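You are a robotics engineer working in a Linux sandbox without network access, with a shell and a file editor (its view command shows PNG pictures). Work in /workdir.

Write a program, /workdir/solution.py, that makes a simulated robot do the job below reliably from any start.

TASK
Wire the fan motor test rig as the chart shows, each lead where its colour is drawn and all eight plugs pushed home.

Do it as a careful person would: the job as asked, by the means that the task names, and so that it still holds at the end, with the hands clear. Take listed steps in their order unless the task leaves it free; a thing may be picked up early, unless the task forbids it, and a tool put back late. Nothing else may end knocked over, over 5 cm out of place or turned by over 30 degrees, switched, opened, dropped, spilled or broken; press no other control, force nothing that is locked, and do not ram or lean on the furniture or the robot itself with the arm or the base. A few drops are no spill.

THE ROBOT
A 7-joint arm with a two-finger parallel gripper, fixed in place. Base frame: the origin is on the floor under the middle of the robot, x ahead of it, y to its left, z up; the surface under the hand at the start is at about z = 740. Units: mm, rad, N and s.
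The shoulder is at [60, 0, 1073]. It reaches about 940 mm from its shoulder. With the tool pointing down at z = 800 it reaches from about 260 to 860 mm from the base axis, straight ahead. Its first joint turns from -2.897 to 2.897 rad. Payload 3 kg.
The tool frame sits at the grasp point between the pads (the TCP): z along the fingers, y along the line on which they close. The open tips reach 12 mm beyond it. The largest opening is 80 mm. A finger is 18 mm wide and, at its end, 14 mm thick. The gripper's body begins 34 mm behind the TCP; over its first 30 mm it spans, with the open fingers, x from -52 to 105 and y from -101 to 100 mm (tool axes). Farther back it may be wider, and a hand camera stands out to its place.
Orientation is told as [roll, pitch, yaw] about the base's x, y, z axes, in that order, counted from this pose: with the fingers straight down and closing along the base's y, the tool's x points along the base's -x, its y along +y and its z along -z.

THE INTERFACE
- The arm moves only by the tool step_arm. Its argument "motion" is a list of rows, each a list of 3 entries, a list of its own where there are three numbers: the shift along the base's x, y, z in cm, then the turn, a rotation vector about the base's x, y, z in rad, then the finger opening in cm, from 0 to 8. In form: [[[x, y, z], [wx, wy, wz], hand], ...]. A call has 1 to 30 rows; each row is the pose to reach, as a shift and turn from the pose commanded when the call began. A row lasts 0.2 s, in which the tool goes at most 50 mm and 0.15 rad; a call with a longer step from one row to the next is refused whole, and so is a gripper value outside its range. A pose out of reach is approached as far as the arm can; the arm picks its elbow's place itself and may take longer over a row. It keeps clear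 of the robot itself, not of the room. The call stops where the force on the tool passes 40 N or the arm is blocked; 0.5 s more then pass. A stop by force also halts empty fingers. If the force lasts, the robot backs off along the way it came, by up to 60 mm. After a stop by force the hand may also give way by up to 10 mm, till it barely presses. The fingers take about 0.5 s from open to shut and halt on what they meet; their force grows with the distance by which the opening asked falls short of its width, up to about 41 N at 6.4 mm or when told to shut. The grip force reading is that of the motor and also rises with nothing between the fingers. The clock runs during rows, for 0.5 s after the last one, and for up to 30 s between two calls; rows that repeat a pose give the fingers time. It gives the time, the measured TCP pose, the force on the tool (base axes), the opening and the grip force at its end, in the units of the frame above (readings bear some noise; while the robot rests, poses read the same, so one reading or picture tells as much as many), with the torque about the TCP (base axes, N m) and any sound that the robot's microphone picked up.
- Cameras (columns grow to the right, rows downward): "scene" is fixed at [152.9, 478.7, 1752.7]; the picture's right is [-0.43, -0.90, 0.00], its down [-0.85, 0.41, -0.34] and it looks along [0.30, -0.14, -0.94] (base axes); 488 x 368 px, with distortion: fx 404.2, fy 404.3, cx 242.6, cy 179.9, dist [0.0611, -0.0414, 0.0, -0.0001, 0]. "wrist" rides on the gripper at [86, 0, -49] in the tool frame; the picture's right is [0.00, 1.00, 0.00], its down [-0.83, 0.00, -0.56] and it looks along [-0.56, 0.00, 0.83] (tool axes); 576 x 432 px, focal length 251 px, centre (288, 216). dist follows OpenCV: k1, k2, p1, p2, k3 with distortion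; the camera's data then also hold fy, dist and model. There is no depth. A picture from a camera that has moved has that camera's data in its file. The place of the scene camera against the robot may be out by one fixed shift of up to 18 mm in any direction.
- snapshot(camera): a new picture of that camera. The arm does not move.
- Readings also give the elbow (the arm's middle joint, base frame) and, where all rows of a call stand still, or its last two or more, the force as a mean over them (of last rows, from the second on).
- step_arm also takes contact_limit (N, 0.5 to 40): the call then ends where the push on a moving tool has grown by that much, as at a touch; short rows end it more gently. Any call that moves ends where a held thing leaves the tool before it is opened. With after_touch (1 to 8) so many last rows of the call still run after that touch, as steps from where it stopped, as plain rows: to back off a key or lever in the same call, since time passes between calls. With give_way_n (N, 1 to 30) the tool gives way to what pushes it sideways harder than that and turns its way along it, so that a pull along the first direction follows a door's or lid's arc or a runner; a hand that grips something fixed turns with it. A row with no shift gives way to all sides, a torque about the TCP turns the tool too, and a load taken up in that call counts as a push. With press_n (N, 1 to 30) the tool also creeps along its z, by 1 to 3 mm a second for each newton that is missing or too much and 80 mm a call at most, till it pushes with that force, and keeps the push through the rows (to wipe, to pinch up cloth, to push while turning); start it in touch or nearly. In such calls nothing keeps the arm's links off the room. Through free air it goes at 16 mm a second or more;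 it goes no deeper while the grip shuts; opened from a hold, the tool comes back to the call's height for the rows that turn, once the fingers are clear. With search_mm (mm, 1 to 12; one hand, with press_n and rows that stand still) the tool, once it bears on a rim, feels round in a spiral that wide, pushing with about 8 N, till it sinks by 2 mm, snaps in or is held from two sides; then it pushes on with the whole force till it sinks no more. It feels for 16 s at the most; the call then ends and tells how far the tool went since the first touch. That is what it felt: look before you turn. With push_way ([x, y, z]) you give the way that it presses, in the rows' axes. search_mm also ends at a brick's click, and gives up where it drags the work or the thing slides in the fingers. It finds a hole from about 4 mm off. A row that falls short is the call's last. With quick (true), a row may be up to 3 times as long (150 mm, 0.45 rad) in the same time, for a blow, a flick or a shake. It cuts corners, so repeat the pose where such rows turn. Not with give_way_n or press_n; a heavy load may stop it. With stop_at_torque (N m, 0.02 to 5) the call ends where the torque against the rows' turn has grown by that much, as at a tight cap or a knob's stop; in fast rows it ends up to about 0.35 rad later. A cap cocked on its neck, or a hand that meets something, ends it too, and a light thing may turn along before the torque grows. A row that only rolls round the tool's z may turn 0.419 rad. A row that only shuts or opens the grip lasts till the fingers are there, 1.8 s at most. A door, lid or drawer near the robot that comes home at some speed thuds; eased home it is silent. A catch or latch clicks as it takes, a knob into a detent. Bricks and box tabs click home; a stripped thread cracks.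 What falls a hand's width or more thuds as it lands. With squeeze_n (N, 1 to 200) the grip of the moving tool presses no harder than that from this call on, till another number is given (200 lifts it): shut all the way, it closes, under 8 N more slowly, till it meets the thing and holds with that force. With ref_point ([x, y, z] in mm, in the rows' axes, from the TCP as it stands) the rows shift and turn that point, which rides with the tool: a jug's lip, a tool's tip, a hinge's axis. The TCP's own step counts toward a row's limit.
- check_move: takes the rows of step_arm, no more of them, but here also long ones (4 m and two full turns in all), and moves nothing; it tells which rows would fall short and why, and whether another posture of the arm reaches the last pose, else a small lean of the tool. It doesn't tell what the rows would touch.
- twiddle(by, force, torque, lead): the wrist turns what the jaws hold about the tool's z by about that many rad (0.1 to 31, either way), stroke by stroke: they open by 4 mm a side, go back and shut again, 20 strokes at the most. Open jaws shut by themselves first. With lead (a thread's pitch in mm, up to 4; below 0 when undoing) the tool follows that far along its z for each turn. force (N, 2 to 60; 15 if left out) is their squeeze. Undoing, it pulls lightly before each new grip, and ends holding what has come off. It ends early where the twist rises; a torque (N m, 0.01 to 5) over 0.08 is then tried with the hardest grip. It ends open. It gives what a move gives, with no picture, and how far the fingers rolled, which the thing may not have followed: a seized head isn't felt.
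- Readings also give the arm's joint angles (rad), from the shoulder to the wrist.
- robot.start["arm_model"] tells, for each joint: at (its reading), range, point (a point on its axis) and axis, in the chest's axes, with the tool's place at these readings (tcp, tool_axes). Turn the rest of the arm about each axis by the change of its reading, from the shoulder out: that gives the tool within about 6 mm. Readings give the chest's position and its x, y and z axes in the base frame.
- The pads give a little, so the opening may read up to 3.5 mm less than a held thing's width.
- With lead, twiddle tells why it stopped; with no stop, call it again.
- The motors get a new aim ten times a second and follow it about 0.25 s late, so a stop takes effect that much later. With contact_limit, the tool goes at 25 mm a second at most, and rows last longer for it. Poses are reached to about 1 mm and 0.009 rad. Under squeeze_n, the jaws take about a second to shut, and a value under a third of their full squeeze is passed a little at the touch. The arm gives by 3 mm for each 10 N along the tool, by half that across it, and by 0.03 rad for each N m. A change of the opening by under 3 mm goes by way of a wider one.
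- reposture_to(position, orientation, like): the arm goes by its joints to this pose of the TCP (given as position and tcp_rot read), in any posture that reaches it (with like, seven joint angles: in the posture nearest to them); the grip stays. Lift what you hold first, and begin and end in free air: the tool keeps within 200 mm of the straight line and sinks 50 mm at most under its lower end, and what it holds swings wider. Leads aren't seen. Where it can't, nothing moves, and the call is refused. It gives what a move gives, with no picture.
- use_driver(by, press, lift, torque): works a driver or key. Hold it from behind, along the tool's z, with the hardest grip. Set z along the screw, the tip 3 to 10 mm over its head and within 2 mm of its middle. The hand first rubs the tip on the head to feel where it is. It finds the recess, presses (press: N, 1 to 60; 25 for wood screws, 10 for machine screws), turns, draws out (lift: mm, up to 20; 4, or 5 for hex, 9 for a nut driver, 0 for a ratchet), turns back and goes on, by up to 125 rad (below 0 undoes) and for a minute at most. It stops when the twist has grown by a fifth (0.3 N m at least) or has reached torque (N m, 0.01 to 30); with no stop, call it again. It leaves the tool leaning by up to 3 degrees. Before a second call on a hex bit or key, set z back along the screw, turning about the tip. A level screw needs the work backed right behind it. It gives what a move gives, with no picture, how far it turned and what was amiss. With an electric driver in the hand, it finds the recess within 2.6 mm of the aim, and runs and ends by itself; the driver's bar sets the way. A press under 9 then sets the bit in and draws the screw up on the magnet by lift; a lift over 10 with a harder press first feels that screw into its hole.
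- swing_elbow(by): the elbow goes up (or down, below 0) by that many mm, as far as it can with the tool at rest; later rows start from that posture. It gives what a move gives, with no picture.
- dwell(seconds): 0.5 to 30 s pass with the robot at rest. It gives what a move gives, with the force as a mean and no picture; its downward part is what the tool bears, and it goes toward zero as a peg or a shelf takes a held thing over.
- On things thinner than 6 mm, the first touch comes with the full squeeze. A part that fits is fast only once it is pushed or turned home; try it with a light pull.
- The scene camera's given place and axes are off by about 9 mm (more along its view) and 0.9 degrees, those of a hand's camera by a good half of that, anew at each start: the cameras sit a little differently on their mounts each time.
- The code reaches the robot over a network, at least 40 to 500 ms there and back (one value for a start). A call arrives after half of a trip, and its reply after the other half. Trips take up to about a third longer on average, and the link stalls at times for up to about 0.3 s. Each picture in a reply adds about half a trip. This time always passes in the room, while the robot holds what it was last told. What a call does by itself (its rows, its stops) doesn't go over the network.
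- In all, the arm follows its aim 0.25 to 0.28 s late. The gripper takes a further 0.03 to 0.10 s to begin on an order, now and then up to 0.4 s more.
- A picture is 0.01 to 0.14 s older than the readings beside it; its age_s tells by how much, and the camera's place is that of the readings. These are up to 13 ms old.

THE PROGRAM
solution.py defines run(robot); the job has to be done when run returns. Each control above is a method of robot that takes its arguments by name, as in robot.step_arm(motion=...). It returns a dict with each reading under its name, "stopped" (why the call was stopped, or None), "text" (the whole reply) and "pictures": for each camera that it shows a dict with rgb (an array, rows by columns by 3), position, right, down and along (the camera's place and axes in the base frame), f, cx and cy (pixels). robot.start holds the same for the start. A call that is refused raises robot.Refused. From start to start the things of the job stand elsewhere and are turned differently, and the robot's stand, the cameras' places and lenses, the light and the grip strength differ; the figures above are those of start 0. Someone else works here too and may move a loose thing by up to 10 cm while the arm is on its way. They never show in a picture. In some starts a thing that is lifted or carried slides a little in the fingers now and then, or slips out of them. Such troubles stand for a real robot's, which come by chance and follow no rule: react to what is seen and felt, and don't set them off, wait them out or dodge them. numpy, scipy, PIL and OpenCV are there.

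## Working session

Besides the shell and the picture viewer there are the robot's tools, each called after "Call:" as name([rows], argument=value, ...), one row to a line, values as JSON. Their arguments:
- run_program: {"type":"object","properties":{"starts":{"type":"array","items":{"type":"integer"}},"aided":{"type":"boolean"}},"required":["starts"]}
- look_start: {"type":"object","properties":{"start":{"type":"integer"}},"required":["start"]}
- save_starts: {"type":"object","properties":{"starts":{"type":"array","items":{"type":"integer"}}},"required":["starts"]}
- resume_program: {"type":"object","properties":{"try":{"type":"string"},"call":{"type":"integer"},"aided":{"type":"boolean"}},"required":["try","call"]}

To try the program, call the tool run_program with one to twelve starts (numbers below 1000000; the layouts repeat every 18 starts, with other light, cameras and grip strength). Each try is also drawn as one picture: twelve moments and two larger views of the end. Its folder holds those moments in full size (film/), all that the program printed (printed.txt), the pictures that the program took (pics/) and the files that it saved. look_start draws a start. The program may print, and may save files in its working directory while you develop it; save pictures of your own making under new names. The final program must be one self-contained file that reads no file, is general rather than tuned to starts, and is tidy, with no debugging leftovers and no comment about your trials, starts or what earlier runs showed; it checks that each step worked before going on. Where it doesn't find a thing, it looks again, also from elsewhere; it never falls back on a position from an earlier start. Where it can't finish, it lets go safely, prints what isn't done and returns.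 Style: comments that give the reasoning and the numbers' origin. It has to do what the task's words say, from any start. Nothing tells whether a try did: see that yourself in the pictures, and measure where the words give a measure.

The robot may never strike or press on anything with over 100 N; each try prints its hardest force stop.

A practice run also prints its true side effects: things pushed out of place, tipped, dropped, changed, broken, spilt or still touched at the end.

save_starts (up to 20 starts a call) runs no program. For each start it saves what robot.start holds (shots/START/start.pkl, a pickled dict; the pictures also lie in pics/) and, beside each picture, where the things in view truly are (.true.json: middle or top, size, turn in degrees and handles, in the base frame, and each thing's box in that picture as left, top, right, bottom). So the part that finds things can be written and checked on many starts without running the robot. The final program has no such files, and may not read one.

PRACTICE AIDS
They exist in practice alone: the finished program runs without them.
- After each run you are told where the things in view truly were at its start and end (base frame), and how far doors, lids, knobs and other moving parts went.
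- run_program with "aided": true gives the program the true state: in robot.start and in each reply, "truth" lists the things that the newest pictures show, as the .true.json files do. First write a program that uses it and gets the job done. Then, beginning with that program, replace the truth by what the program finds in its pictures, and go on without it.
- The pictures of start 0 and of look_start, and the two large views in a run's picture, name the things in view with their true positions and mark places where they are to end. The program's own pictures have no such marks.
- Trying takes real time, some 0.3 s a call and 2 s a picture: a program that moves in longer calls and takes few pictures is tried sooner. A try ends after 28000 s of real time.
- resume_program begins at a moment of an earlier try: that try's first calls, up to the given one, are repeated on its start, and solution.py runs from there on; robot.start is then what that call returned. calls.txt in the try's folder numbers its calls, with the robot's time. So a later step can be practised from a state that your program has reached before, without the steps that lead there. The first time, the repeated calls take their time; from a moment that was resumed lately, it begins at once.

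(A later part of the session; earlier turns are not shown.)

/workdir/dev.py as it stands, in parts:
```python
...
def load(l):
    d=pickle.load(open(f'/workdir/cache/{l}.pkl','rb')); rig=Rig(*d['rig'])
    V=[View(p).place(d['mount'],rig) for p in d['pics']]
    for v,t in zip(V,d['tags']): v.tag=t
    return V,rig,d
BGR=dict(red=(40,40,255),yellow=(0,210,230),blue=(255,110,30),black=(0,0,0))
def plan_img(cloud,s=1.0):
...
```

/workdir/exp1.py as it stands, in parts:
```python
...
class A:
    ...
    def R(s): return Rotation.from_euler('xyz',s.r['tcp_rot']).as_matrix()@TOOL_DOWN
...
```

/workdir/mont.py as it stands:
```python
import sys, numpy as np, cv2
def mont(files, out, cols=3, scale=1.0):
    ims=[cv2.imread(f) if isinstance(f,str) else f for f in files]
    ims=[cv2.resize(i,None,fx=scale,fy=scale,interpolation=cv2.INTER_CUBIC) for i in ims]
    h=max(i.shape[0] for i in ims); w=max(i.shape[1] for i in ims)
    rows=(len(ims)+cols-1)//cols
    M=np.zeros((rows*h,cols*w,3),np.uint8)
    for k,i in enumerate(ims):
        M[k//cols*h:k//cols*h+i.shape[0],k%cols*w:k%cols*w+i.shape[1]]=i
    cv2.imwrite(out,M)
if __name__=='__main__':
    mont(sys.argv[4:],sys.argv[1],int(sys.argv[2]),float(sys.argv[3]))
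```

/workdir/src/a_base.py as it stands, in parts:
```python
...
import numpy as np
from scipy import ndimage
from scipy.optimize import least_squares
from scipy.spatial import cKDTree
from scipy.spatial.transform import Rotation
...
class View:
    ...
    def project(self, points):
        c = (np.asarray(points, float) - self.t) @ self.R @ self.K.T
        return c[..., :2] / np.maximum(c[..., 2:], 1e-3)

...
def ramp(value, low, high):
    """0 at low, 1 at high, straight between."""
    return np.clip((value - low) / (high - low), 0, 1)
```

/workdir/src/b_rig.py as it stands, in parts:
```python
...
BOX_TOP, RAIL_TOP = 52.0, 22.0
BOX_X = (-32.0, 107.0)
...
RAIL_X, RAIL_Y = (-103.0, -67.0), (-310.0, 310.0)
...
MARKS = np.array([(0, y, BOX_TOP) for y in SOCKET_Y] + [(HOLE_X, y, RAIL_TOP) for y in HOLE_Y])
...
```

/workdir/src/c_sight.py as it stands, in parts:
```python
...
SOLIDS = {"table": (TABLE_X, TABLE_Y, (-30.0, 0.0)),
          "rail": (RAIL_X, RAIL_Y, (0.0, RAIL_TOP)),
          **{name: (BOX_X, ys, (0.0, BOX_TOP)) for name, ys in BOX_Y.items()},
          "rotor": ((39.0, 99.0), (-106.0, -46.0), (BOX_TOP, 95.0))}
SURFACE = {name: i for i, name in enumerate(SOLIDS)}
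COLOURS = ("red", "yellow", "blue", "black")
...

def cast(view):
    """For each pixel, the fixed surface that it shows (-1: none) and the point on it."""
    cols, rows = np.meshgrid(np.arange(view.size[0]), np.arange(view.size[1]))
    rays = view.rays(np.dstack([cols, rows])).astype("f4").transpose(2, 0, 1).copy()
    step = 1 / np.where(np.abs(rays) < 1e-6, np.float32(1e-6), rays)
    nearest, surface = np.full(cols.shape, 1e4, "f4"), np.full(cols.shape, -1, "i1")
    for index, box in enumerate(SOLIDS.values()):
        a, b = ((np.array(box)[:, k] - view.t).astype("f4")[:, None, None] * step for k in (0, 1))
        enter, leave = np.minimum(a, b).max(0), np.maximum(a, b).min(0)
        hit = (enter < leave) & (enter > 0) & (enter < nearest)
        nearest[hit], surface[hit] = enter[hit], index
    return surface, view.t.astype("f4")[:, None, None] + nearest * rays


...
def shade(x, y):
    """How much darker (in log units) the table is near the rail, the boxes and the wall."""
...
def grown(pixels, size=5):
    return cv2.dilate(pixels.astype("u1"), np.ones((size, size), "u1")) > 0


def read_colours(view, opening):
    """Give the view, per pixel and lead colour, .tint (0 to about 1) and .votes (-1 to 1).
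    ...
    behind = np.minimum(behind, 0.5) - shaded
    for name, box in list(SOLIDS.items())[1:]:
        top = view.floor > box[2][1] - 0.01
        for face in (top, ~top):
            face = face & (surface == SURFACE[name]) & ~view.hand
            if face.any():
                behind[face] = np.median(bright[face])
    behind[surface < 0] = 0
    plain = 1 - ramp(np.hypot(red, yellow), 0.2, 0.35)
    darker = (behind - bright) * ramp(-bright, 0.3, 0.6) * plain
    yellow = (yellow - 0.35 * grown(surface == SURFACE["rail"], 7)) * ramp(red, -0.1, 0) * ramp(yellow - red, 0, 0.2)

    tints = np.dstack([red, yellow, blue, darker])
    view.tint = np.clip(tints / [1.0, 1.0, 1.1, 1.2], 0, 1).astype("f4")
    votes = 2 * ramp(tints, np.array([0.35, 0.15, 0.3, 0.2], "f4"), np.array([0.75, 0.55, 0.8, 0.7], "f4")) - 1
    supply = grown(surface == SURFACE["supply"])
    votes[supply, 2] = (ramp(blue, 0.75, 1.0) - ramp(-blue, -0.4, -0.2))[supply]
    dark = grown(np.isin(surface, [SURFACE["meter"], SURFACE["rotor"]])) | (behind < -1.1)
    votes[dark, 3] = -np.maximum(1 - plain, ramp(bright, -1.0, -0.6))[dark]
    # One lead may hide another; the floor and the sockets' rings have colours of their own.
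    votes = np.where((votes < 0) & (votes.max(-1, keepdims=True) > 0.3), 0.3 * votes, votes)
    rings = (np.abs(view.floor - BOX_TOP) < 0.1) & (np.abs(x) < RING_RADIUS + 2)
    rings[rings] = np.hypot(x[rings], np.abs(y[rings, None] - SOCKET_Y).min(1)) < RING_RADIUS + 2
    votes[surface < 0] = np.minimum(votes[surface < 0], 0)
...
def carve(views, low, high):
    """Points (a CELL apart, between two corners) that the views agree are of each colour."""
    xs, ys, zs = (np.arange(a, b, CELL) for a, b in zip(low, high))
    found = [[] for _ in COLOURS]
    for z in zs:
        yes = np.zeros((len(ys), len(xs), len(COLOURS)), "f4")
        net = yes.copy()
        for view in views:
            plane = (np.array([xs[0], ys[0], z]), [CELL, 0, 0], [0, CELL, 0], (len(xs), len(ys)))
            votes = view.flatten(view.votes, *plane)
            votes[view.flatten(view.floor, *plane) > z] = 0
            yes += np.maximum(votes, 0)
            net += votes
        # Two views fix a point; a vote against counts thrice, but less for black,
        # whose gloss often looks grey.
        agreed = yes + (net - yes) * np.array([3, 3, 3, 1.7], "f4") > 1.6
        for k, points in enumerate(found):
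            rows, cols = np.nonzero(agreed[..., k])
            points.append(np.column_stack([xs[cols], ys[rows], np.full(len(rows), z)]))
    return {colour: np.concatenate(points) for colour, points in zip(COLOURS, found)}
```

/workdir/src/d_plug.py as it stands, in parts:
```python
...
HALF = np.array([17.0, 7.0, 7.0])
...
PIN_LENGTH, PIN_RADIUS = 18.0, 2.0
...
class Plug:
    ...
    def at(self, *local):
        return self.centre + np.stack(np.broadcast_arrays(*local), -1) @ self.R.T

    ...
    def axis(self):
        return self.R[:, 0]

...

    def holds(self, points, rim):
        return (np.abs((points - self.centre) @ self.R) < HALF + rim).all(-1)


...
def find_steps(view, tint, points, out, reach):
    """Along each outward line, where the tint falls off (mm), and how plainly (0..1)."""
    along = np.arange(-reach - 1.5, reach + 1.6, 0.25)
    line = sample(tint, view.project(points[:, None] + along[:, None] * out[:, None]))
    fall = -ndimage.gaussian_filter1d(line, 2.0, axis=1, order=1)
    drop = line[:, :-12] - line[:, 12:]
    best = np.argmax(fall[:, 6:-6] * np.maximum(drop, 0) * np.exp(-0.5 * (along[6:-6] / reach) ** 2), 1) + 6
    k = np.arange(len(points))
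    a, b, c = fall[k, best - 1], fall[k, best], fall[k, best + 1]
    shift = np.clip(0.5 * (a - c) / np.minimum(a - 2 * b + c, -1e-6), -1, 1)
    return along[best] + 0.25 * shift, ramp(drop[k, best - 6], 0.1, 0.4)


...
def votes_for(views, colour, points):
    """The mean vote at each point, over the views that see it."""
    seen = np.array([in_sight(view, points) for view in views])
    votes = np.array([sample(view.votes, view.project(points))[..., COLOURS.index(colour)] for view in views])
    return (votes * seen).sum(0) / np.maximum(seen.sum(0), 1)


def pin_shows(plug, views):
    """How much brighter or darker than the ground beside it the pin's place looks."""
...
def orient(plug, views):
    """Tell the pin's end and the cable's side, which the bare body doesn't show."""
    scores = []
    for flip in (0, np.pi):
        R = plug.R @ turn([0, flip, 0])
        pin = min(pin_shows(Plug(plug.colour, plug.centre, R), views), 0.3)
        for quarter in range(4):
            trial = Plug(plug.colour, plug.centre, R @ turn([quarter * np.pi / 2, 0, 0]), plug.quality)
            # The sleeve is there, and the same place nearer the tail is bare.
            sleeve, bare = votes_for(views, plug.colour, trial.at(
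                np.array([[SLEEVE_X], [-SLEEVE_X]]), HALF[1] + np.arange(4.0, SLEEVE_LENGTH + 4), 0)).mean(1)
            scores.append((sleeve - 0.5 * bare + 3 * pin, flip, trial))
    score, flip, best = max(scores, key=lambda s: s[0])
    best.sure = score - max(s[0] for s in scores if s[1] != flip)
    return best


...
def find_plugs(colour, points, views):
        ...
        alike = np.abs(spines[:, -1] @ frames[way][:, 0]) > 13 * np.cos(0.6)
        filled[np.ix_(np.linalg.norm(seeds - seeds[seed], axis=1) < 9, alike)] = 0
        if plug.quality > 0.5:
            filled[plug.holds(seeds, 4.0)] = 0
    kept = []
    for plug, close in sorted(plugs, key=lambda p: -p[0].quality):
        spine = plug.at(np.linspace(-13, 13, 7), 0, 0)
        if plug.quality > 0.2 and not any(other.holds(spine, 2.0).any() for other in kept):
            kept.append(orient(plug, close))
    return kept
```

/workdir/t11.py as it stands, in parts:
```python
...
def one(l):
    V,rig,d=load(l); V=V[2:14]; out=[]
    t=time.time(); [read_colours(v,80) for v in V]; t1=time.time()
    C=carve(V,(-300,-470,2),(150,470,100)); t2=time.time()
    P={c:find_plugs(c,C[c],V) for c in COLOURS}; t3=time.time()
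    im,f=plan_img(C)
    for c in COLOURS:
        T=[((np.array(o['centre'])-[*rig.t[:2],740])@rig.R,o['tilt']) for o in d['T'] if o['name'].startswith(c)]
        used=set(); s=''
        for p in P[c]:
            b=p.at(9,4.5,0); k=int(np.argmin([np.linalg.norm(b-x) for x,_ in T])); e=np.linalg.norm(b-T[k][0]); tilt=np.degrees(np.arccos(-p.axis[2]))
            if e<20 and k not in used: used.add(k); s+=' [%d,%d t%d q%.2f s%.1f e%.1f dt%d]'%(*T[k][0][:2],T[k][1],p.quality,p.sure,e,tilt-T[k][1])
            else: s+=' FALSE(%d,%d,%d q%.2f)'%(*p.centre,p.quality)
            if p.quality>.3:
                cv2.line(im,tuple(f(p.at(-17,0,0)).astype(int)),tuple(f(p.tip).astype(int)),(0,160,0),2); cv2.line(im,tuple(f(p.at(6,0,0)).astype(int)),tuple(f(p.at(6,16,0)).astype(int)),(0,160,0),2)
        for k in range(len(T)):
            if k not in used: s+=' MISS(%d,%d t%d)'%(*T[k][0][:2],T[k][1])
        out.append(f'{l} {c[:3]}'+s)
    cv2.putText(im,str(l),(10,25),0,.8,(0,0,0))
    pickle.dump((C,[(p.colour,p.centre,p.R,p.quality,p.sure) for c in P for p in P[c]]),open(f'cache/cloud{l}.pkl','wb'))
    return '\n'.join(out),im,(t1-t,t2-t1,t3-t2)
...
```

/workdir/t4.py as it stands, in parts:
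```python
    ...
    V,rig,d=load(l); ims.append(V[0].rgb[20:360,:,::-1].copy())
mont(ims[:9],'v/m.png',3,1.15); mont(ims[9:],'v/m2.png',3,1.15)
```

```bash
cd /workdir && python - <<'EOF'
s=open('src/a_base.py').read()
s=s.replace("from scipy import ndimage\n","from scipy import ndimage, sparse\n").replace("from scipy.spatial import cKDTree","from scipy.sparse import csgraph\nfrom scipy.spatial import cKDTree")
open('src/a_base.py','w').write(s)
s=open('src/c_sight.py').read()
s=s.replace('''def cast(view):''','''def ground(points):
    """The height of the fixed things under each point."""
    x, y = points[..., 0], points[..., 1]
    return np.max([top * ((x > x0) & (x < x1) & (y > y0) & (y < y1))
                   for (x0, x1), (y0, y1), (_, top) in SOLIDS.values()], 0)


def cast(view):''')
s=s.replace('''    return {colour: np.concatenate(points) for colour, points in zip(COLOURS, found)}
''','''    clouds = {colour: np.concatenate(points) for colour, points in zip(COLOURS, found)}
    # Deep between the boxes and the rail, black can't be told from shadow.
    x, y, z = clouds["black"].T
    clouds["black"] = clouds["black"][shade(x, y) * np.exp(-z / 60) < 0.45]
    return clouds
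''')
open('src/c_sight.py','w').write(s)
s=open('src/d_plug.py').read()
s=s.replace('''    def holds(self''','''    def sunk(self):
        """How deep the body or the pin would be in a fixed thing, were this pose right."""
        spine = self.at(np.linspace(-12, 12, 4), 0, 0)
        body = (ground(spine) - spine[:, 2]).max() + 5
        in_hole = self.axis[2] < -0.9 and np.linalg.norm((MARKS - self.tip)[:, :2], axis=1).min() < 5
        pin = self.at(HALF[0] + 0.7 * PIN_LENGTH, 0, 0)
        return max(body, 0 if in_hole else ground(pin) - pin[2])

    def holds(self''')
s=s.replace('''        pin = min(pin_shows(Plug(plug.colour, plug.centre, R), views), 0.3)
''','''        trial = Plug(plug.colour, plug.centre, R)
        # A pin that is seen speaks for this end; one in the air or in the table, against.
        pin = 3 * min(pin_shows(trial, views), 0.3) - 1.5 * ramp(R[2, 0], 0.4, 0.8) - 2 * (trial.sunk() > 2)
''').replace("0.5 * bare + 3 * pin","0.5 * bare + pin")
s=s.replace('''            kept.append(orient(plug, close))
    return kept''','''            plug = orient(plug, close)
            solid = votes_for(close, colour, plug.at(np.linspace(-13, 13, 7)[None], 0, 0)).mean()
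            if plug.sunk() < 2 and solid > 0.3:
                kept.append(plug)
    return kept[:2]''')
open('src/d_plug.py','w').write(s)
EOF
cat > src/e_cable.py <<'EOF'
class Cable:
    """The middle line of one lead's carved points, as beads joined in a tree."""

    def __init__(self, points, plugs):
        for plug in plugs:
            points = points[~plug.holds(points, 3.0)]
        self.beads, self.ways, self.girth = np.zeros((0, 3)), np.zeros((0, 3)), np.zeros(0)
        if len(points) < 20:
            return
        tree = cKDTree(points)
        seeds = points[np.unique(np.floor(points / 4.0), axis=0, return_index=True)[1]]
        rows = []
        for seed in seeds:
            for _ in range(2):
                near = points[tree.query_ball_point(seed, 9.0)]
                spread, axes = np.linalg.eigh(np.cov(near.T, bias=True))
                way, offset = axes[:, 2], near.mean(0) - seed
                seed = seed + offset - way * (offset @ way)
            if len(near) >= 6 and spread[2] > 6:
                rows.append([*seed, *way, np.sqrt(max(spread[0] + spread[1], 0))])
        if not rows:
            return
        rows = np.array(rows)
        rows = rows[np.unique(np.floor(rows[:, :3] / 4.0), axis=0, return_index=True)[1]]
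        # Specks that are shorter than a plug are noise.
        _, part = csgraph.connected_components(self.links(rows[:, :3], 8.0))
        long = [k for k in np.unique(part) if np.linalg.norm(np.ptp(rows[part == k, :3], axis=0)) > 20]
        rows = rows[np.isin(part, long)]
        self.beads, self.ways, self.girth = rows[:, :3], rows[:, 3:6], rows[:, 6]

    @staticmethod
    def links(beads, reach):
        tree = cKDTree(beads)
        return tree.sparse_distance_matrix(tree, reach).tocsr()

    def along(self, point):
        """The distance from a point to each bead, following the cable and bridging gaps."""
        beads = np.vstack([self.beads, point])
        bridges = csgraph.minimum_spanning_tree(np.linalg.norm(beads[:, None] - beads, axis=-1))
        graph = self.links(beads, 9.0).maximum(bridges)
        return csgraph.dijkstra(graph, directed=False, indices=len(beads) - 1)[:-1]
EOF
OMP_NUM_THREADS=1 OPENBLAS_NUM_THREADS=1 python t11.py all | grep -E "FALSE|MISS|e[0-9][0-9]\.|^\[" | cut -c1-200
cat > t12.py <<'EOF'
from dev import *
ims=[]
for l in range(18):
    C,PP=pickle.load(open(f'cache/cloud{l}.pkl','rb')); P=[Plug(*p[:4]) for p in PP]
    im,f=plan_img({}); s=str(l)
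    for c in COLOURS:
        ps=[p for p in P if p.colour==c]; cb=Cable(C[c],ps)
        for b,g in zip(cb.beads,cb.girth): cv2.circle(im,tuple(f(b).astype(int)),2 if g<3 else 1,BGR[c],-1)
        for p in ps:
            cv2.line(im,tuple(f(p.at(-17,0,0)).astype(int)),tuple(f(p.at(17,0,0)).astype(int)),BGR[c],9);cv2.line(im,tuple(f(p.at(-17,0,0)).astype(int)),tuple(f(p.tip).astype(int)),(0,160,0),2); cv2.line(im,tuple(f(p.at(6,0,0)).astype(int)),tuple(f(p.at(6,16,0)).astype(int)),(0,160,0),2)
        if len(ps)==2:
            d=cb.along(ps[0].at(6,16,0)); e=np.linalg.norm(cb.beads-ps[1].at(6,16,0),axis=1); s+=' %s %d g%.1f'%(c[:3],d[e.argmin()]+e.min(),np.median(cb.girth))
    print(s); cv2.putText(im,str(l),(10,25),0,.8,(0,0,0)); ims.append(im[20:])
mont(ims[:9],'v/m.png',3,.7); mont(ims[9:],'v/m2.png',3,.7); mont(['v/m.png','v/m2.png'],'v/m.png',1,1)
EOF
python t12.py
```

```text
0 bla MISS(-42,-96 t90) MISS(-34,0 t14)
1 red [-187,254 t90 q0.68 s2.2 e1.3 dt-2] [-229,268 t90 q0.68 s0.0 e18.6 dt-5]
1 bla MISS(-47,0 t75) MISS(-46,-157 t90)
2 bla [-54,-330 t90 q0.39 s1.9 e6.0 dt-19] MISS(-32,-151 t91)
3 bla [-139,-326 t104 q0.47 s0.8 e4.3 dt-1] MISS(-52,-81 t90)
4 bla [-74,-330 t90 q0.51 s1.5 e2.9 dt-1] MISS(-48,-90 t6)
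6 bla FALSE(-84,-44,44 q0.25) MISS(-90,-45 t0) MISS(-54,-139 t15)
7 bla [-47,-277 t90 q0.37 s0.5 e12.6 dt-11] FALSE(-56,-247,38 q0.26) MISS(-45,-86 t90)
8 bla MISS(-50,-281 t90) MISS(-52,-204 t91)
9 blu [-60,-264 t0 q0.68 s2.8 e1.7 dt0] MISS(-53,-44 t84)
9 bla MISS(-49,126 t86) MISS(-65,-131 t2)
10 red [-93,119 t84 q0.53 s1.1 e1.8 dt1] MISS(-44,-9 t90)
10 bla [-87,-116 t0 q0.35 s1.5 e7.2 dt4] MISS(-58,-161 t1)
11 bla MISS(-48,36 t90) MISS(-51,-275 t3)
12 red [108,381 t90 q0.76 s1.3 e6.6 dt10] [58,373 t90 q0.74 s1.1 e10.0 dt15]
12 blu [-97,-349 t90 q0.69 s0.0 e16.7 dt0] [-46,-267 t90 q0.64 s1.7 e2.5 dt1]
12 bla MISS(-63,-102 t2) MISS(-15,-5 t10)
13 bla MISS(-41,-16 t91) MISS(-12,-144 t7)
14 blu FALSE(-58,-176,7 q0.73) [-47,-133 t90 q0.59 s1.6 e2.5 dt0]
14 bla [-114,-365 t90 q0.67 s1.9 e1.9 dt0] MISS(-87,-115 t0)
15 bla [-152,-11 t90 q0.61 s2.1 e2.5 dt3] MISS(-119,-52 t90)
17 yel [-43,13 t6 q0.56 s2.2 e6.5 dt13] MISS(-54,171 t91)
17 bla MISS(-45,-78 t90) MISS(-49,-219 t28)
[1.4  3.67 2.04]
0 red 426 g1.9 yel 426 g2.3 blu 189 g3.2
1 red 74 g2.5 yel 429 g2.3 blu 115 g3.4
2 red 74 g2.4 yel 425 g2.6 blu 417 g2.4
3 red 428 g1.9 yel 32 g4.2 blu 79 g2.9
4 red 431 g2.3 yel 295 g3.9 blu 427 g2.4
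5 red 70 g1.9 yel 427 g3.3 blu 423 g1.9 bla 75 g3.1
6 red 186 g3.3 yel 431 g2.2 blu 153 g2.0
7 red 436 g3.3 yel 434 g2.2 blu 177 g2.0 bla 97 g1.7
8 red 68 g3.5 yel 422 g3.3 blu 239 g2.3
9 red 427 g1.8 yel 428 g2.5
10 yel 312 g3.4 blu 431 g2.0
11 red 436 g1.6 yel 438 g2.2 blu 436 g2.9
12 red 400 g3.2 yel 420 g3.8 blu 440 g2.8
13 red 435 g1.9 yel 431 g1.9 blu 427 g2.3
14 red 422 g2.0 yel 421 g2.0 blu 416 g3.2
15 red 430 g3.3 yel 434 g2.5 blu 120 g2.8
16 red 224 g2.3 yel 425 g3.0 blu 422 g2.4 bla 83 g1.9
17 red 415 g2.7 blu 417 g2.7
```

View /workdir/v/m.png

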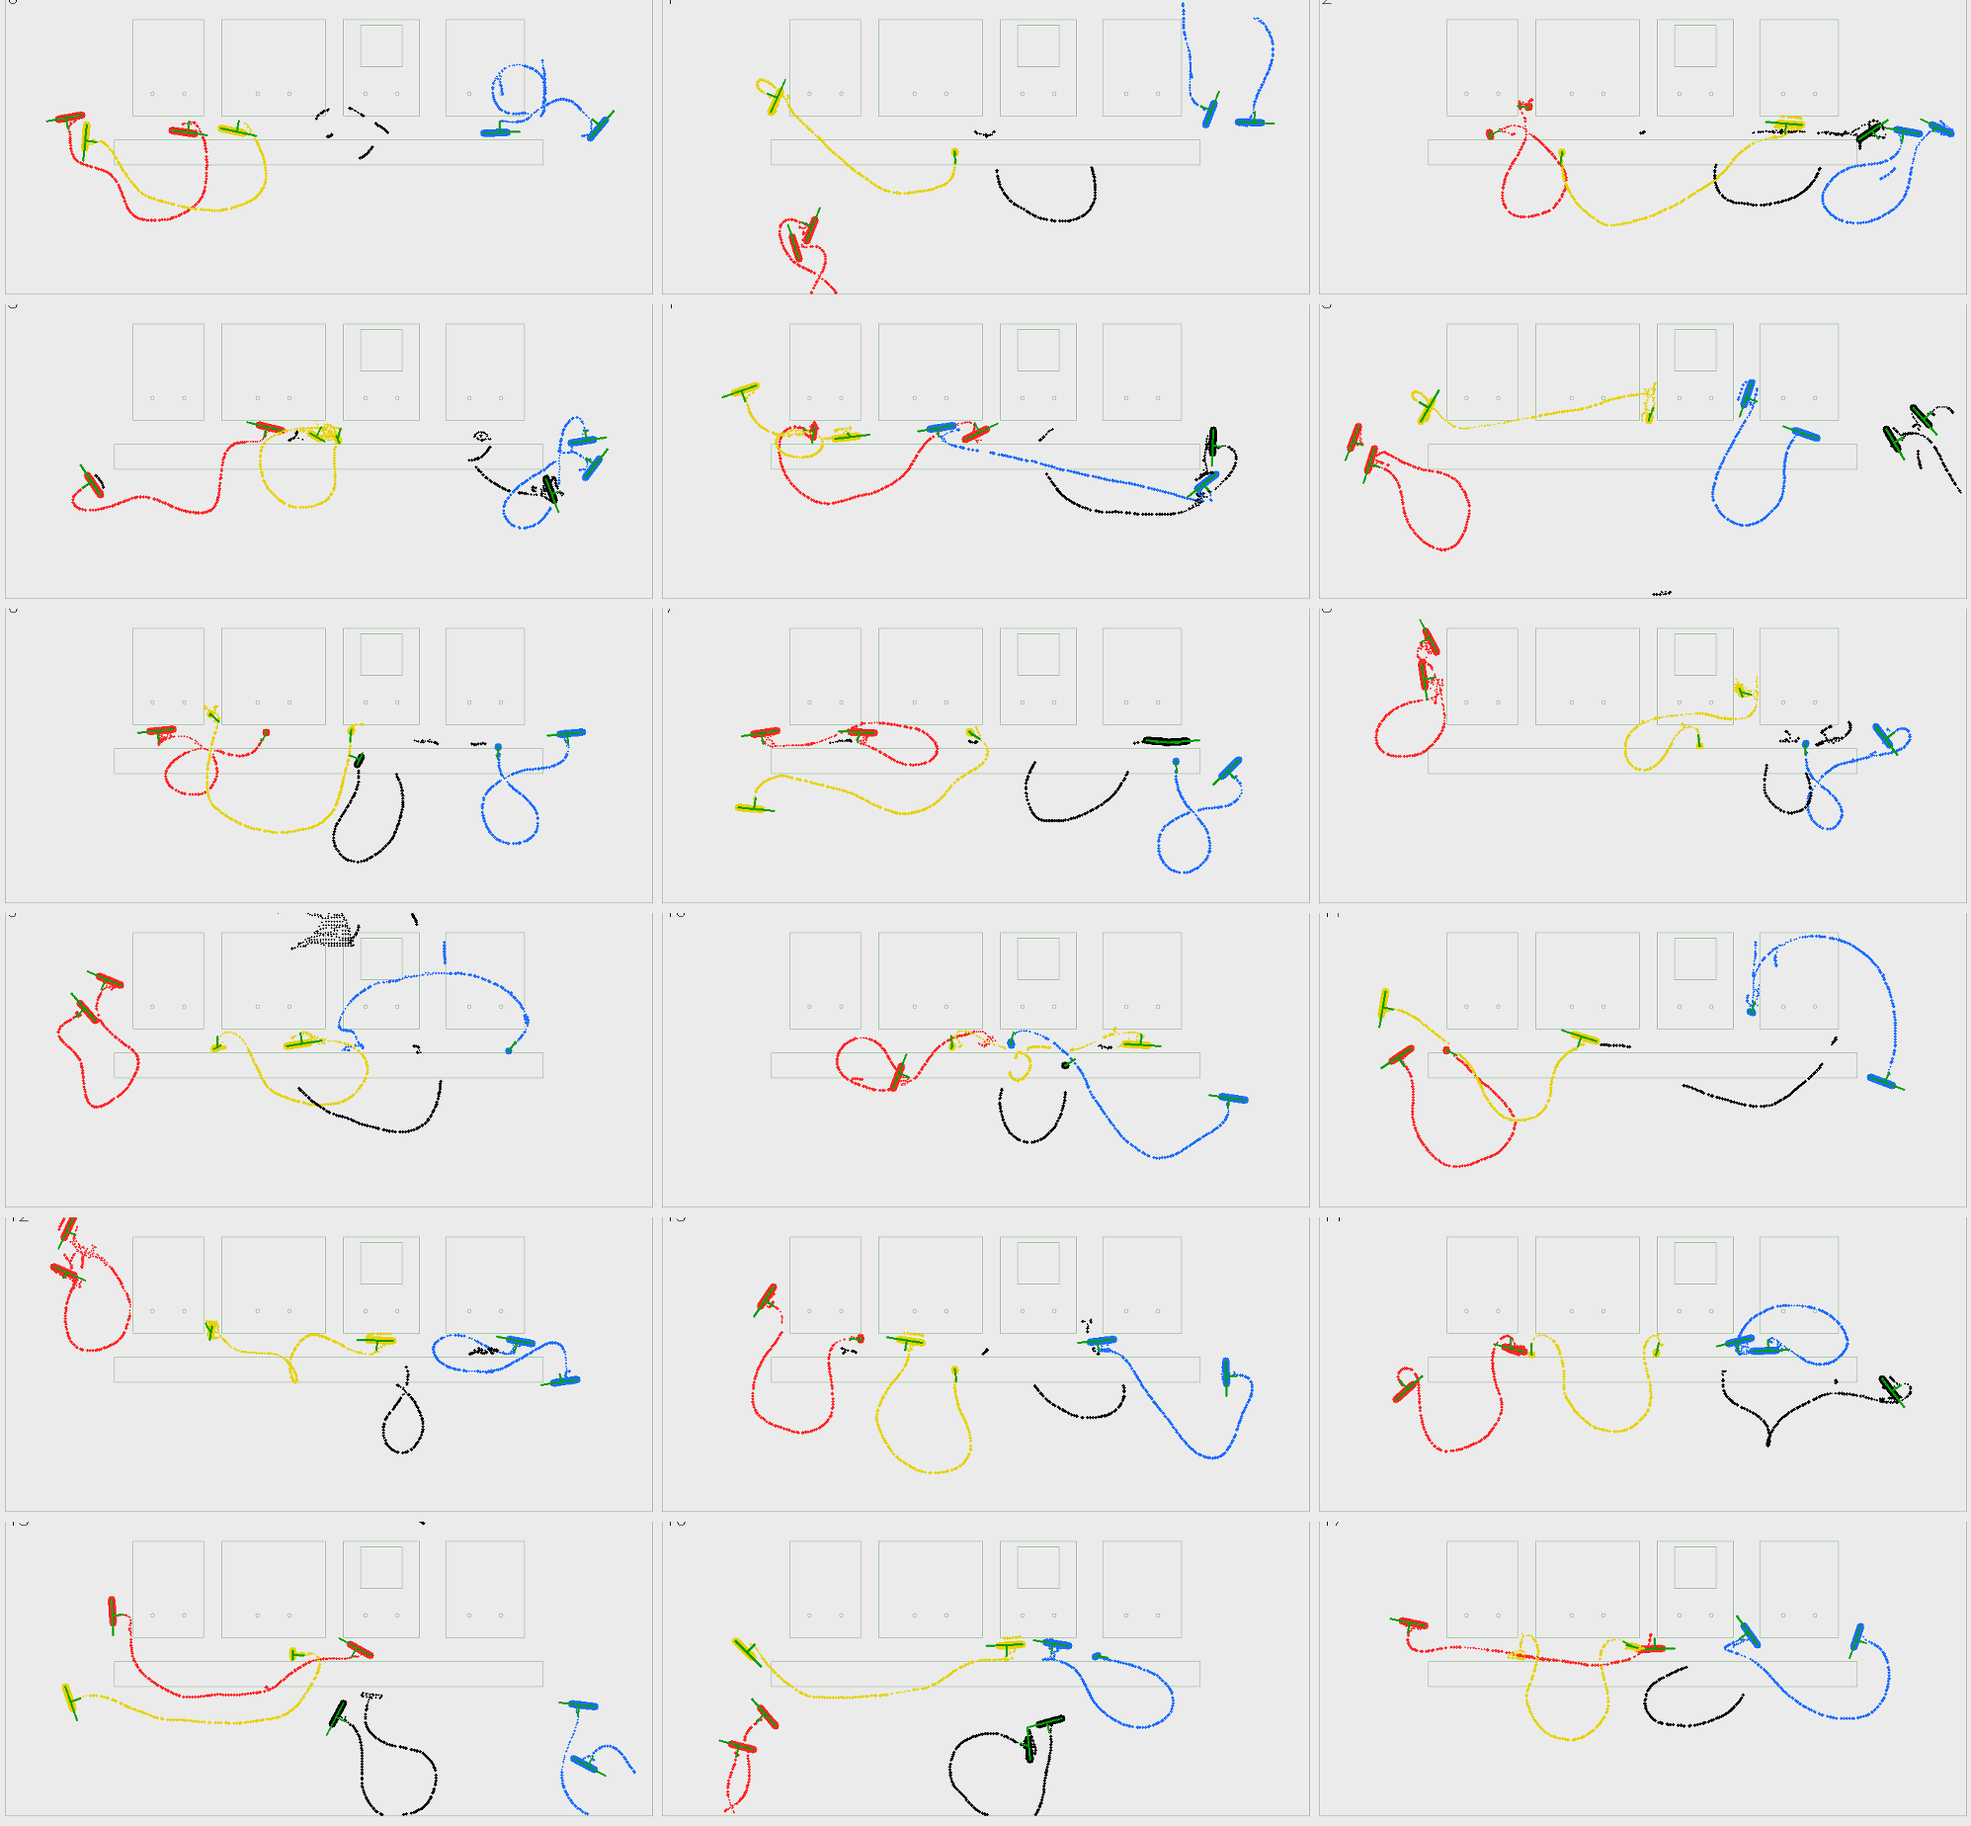

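```bash
cd /workdir && cat > t5.py <<'EOF'
from dev import *
ims=[]
for a in sys.argv[1:]:
    l,*c=map(int,a.split(',')); c=np.array(c,float)
    V,rig,d=load(l)
    vs=[v for v in V[2:14] if ((v.project(c)>30)&(v.project(c)<[540,380])).all()]
    vs=sorted(vs,key=lambda v:np.linalg.norm(v.t-c))[:8]
    r1=[];r2=[]
    for v in vs:
        read_colours(v,80); px=tuple(v.project(c))
        r1.append((255*(cv2.getRectSubPix(v.rgb,(70,56),px)[...,::-1]/255.)**0.6).astype('u1'))
        r2.append(cv2.cvtColor(cv2.getRectSubPix((127+127*v.votes[...,3]).astype('u1'),(70,56),px),cv2.COLOR_GRAY2BGR))
    ims+=r1+[r1[0]*0]*(8-len(vs))+r2+[r1[0]*0]*(8-len(vs))
mont(ims,'v/m.png',8,3)
EOF
python t5.py 15,-115,-52,7 6,-85,-45,39 14,-85,-115,39 2,-54,-330,7
```

```text
(no output)
```

View /workdir/v/m.png

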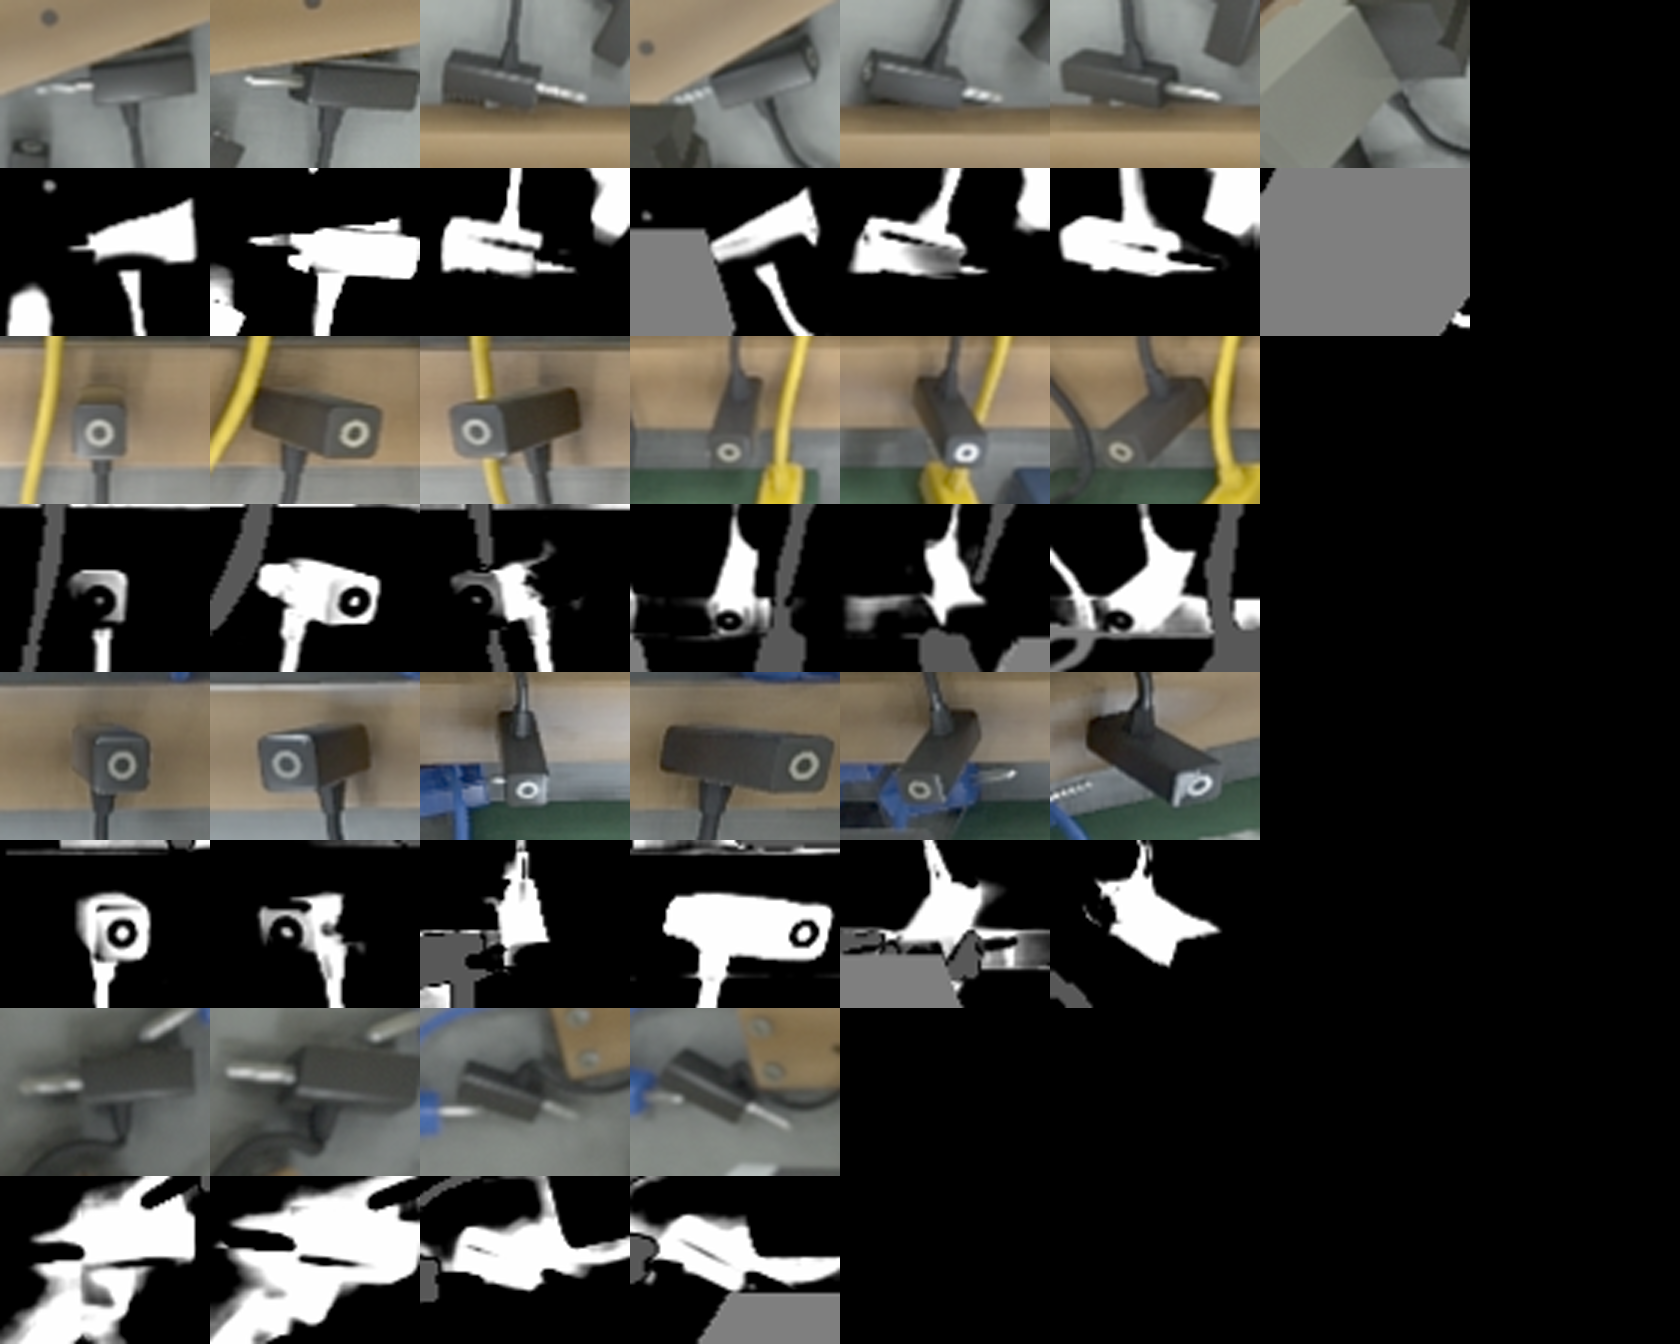

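```bash
cd /workdir && python - <<'EOF'
s=open('src/c_sight.py').read()
old=s[s.index('    plain = 1 - ramp('):s.index('    supply = grown(')]
new='''    chroma = np.hypot(red, yellow)
    plain = 1 - ramp(chroma, 0.25, 0.4)
    # Over the rail, a pixel that lacks the wood's colour is black too, however glossy.
    wood = surface == SURFACE["rail"]
    darker = behind - bright + 1.2 * np.maximum(0.33 - chroma, 0) * ~grown(~wood, 7)
    darker = darker * ramp(-bright, 0.2, 0.5) * plain
    # Closing fills the streaks of gloss and the bright ring on a plug's tail.
    darker = cv2.morphologyEx(darker.astype("f4"), cv2.MORPH_CLOSE, np.ones((window.shape[0] // 12 + 1,) * 2))
    yellow = (yellow - 0.35 * grown(wood, 7)) * ramp(red, -0.1, 0) * ramp(yellow - red, 0, 0.2)

    view.tint = np.dstack([np.clip([red, yellow, blue / 1.1], 0, 1).transpose(1, 2, 0),
                           (-bright - chroma) / 1.3]).astype("f4")
    votes = 2 * ramp(np.dstack([red, yellow, blue, darker]), np.array([0.35, 0.15, 0.3, 0.15], "f4"),
                     np.array([0.75, 0.55, 0.8, 0.8], "f4")) - 1
'''
s=s.replace(old,new)
old=s[s.index('    x, y, z = clouds["black"].T'):s.index('    return clouds')]
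new='''    x, y, z = clouds["black"].T
    shadow = (shade(x, y) > 0.5) & (z < RAIL_TOP) | (x > BOX_X[0]) & (shade(x, y) > 0.6) & (z < BOX_TOP)
    clouds["black"] = clouds["black"][~shadow & ((x < BOX_X[1]) | (np.abs(y) > RAIL_Y[1]))]
'''
s=s.replace(old,new)
open('src/c_sight.py','w').write(s)
s=open('src/d_plug.py').read()
s=s.replace("tint, view.project(points[:, None]","tint, view.project(points[:, None]")
open('src/d_plug.py','w').write(s)
EOF
OMP_NUM_THREADS=1 OPENBLAS_NUM_THREADS=1 python t11.py all | grep -E "bla|^\[" | cut -c1-200; python t12.py >/dev/null
```

```text
0 bla [-34,0 t14 q0.42 s1.4 e6.2 dt6] MISS(-42,-96 t90)
1 bla [-46,-157 t90 q0.33 s1.0 e9.8 dt8] MISS(-47,0 t75)
2 bla [-54,-330 t90 q0.55 s1.5 e4.4 dt9] FALSE(-61,-328,16 q0.29) MISS(-32,-151 t91)
3 bla [-139,-326 t104 q0.48 s1.2 e3.0 dt1] MISS(-52,-81 t90)
4 bla [-74,-330 t90 q0.49 s1.7 e1.8 dt0] MISS(-48,-90 t6)
5 bla [-30,-410 t90 q0.66 s1.3 e2.2 dt5] [-65,-367 t90 q0.62 s1.8 e3.0 dt-1]
6 bla [-90,-45 t0 q0.48 s2.5 e2.0 dt5] [-54,-139 t15 q0.40 s1.3 e1.8 dt-1]
7 bla FALSE(-58,-268,17 q0.39) MISS(-45,-86 t90) MISS(-47,-277 t90)
8 bla [-52,-204 t91 q0.32 s0.8 e11.2 dt6] [-50,-281 t90 q0.31 s0.5 e16.5 dt-2]
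9 bla [-65,-131 t2 q0.42 s1.4 e9.9 dt14] MISS(-49,126 t86)
10 bla [-87,-116 t0 q0.49 s0.9 e7.4 dt3] [-58,-161 t1 q0.37 s0.8 e8.6 dt159]
11 bla MISS(-48,36 t90) MISS(-51,-275 t3)
12 bla [-63,-102 t2 q0.38 s0.9 e8.4 dt10] MISS(-15,-5 t10)
13 bla [-41,-16 t91 q0.38 s0.2 e18.1 dt-8] MISS(-12,-144 t7)
14 bla [-114,-365 t90 q0.61 s1.4 e1.8 dt0] [-87,-115 t0 q0.55 s2.7 e2.4 dt3]
15 bla [-152,-11 t90 q0.58 s1.6 e2.7 dt-1] [-119,-52 t90 q0.58 s2.0 e1.8 dt0]
16 bla [-183,-59 t65 q0.59 s1.4 e1.4 dt-3] [-158,-87 t90 q0.57 s1.6 e2.1 dt0]
17 bla MISS(-45,-78 t90) MISS(-49,-219 t28)
[1.26 3.43 1.91]
```

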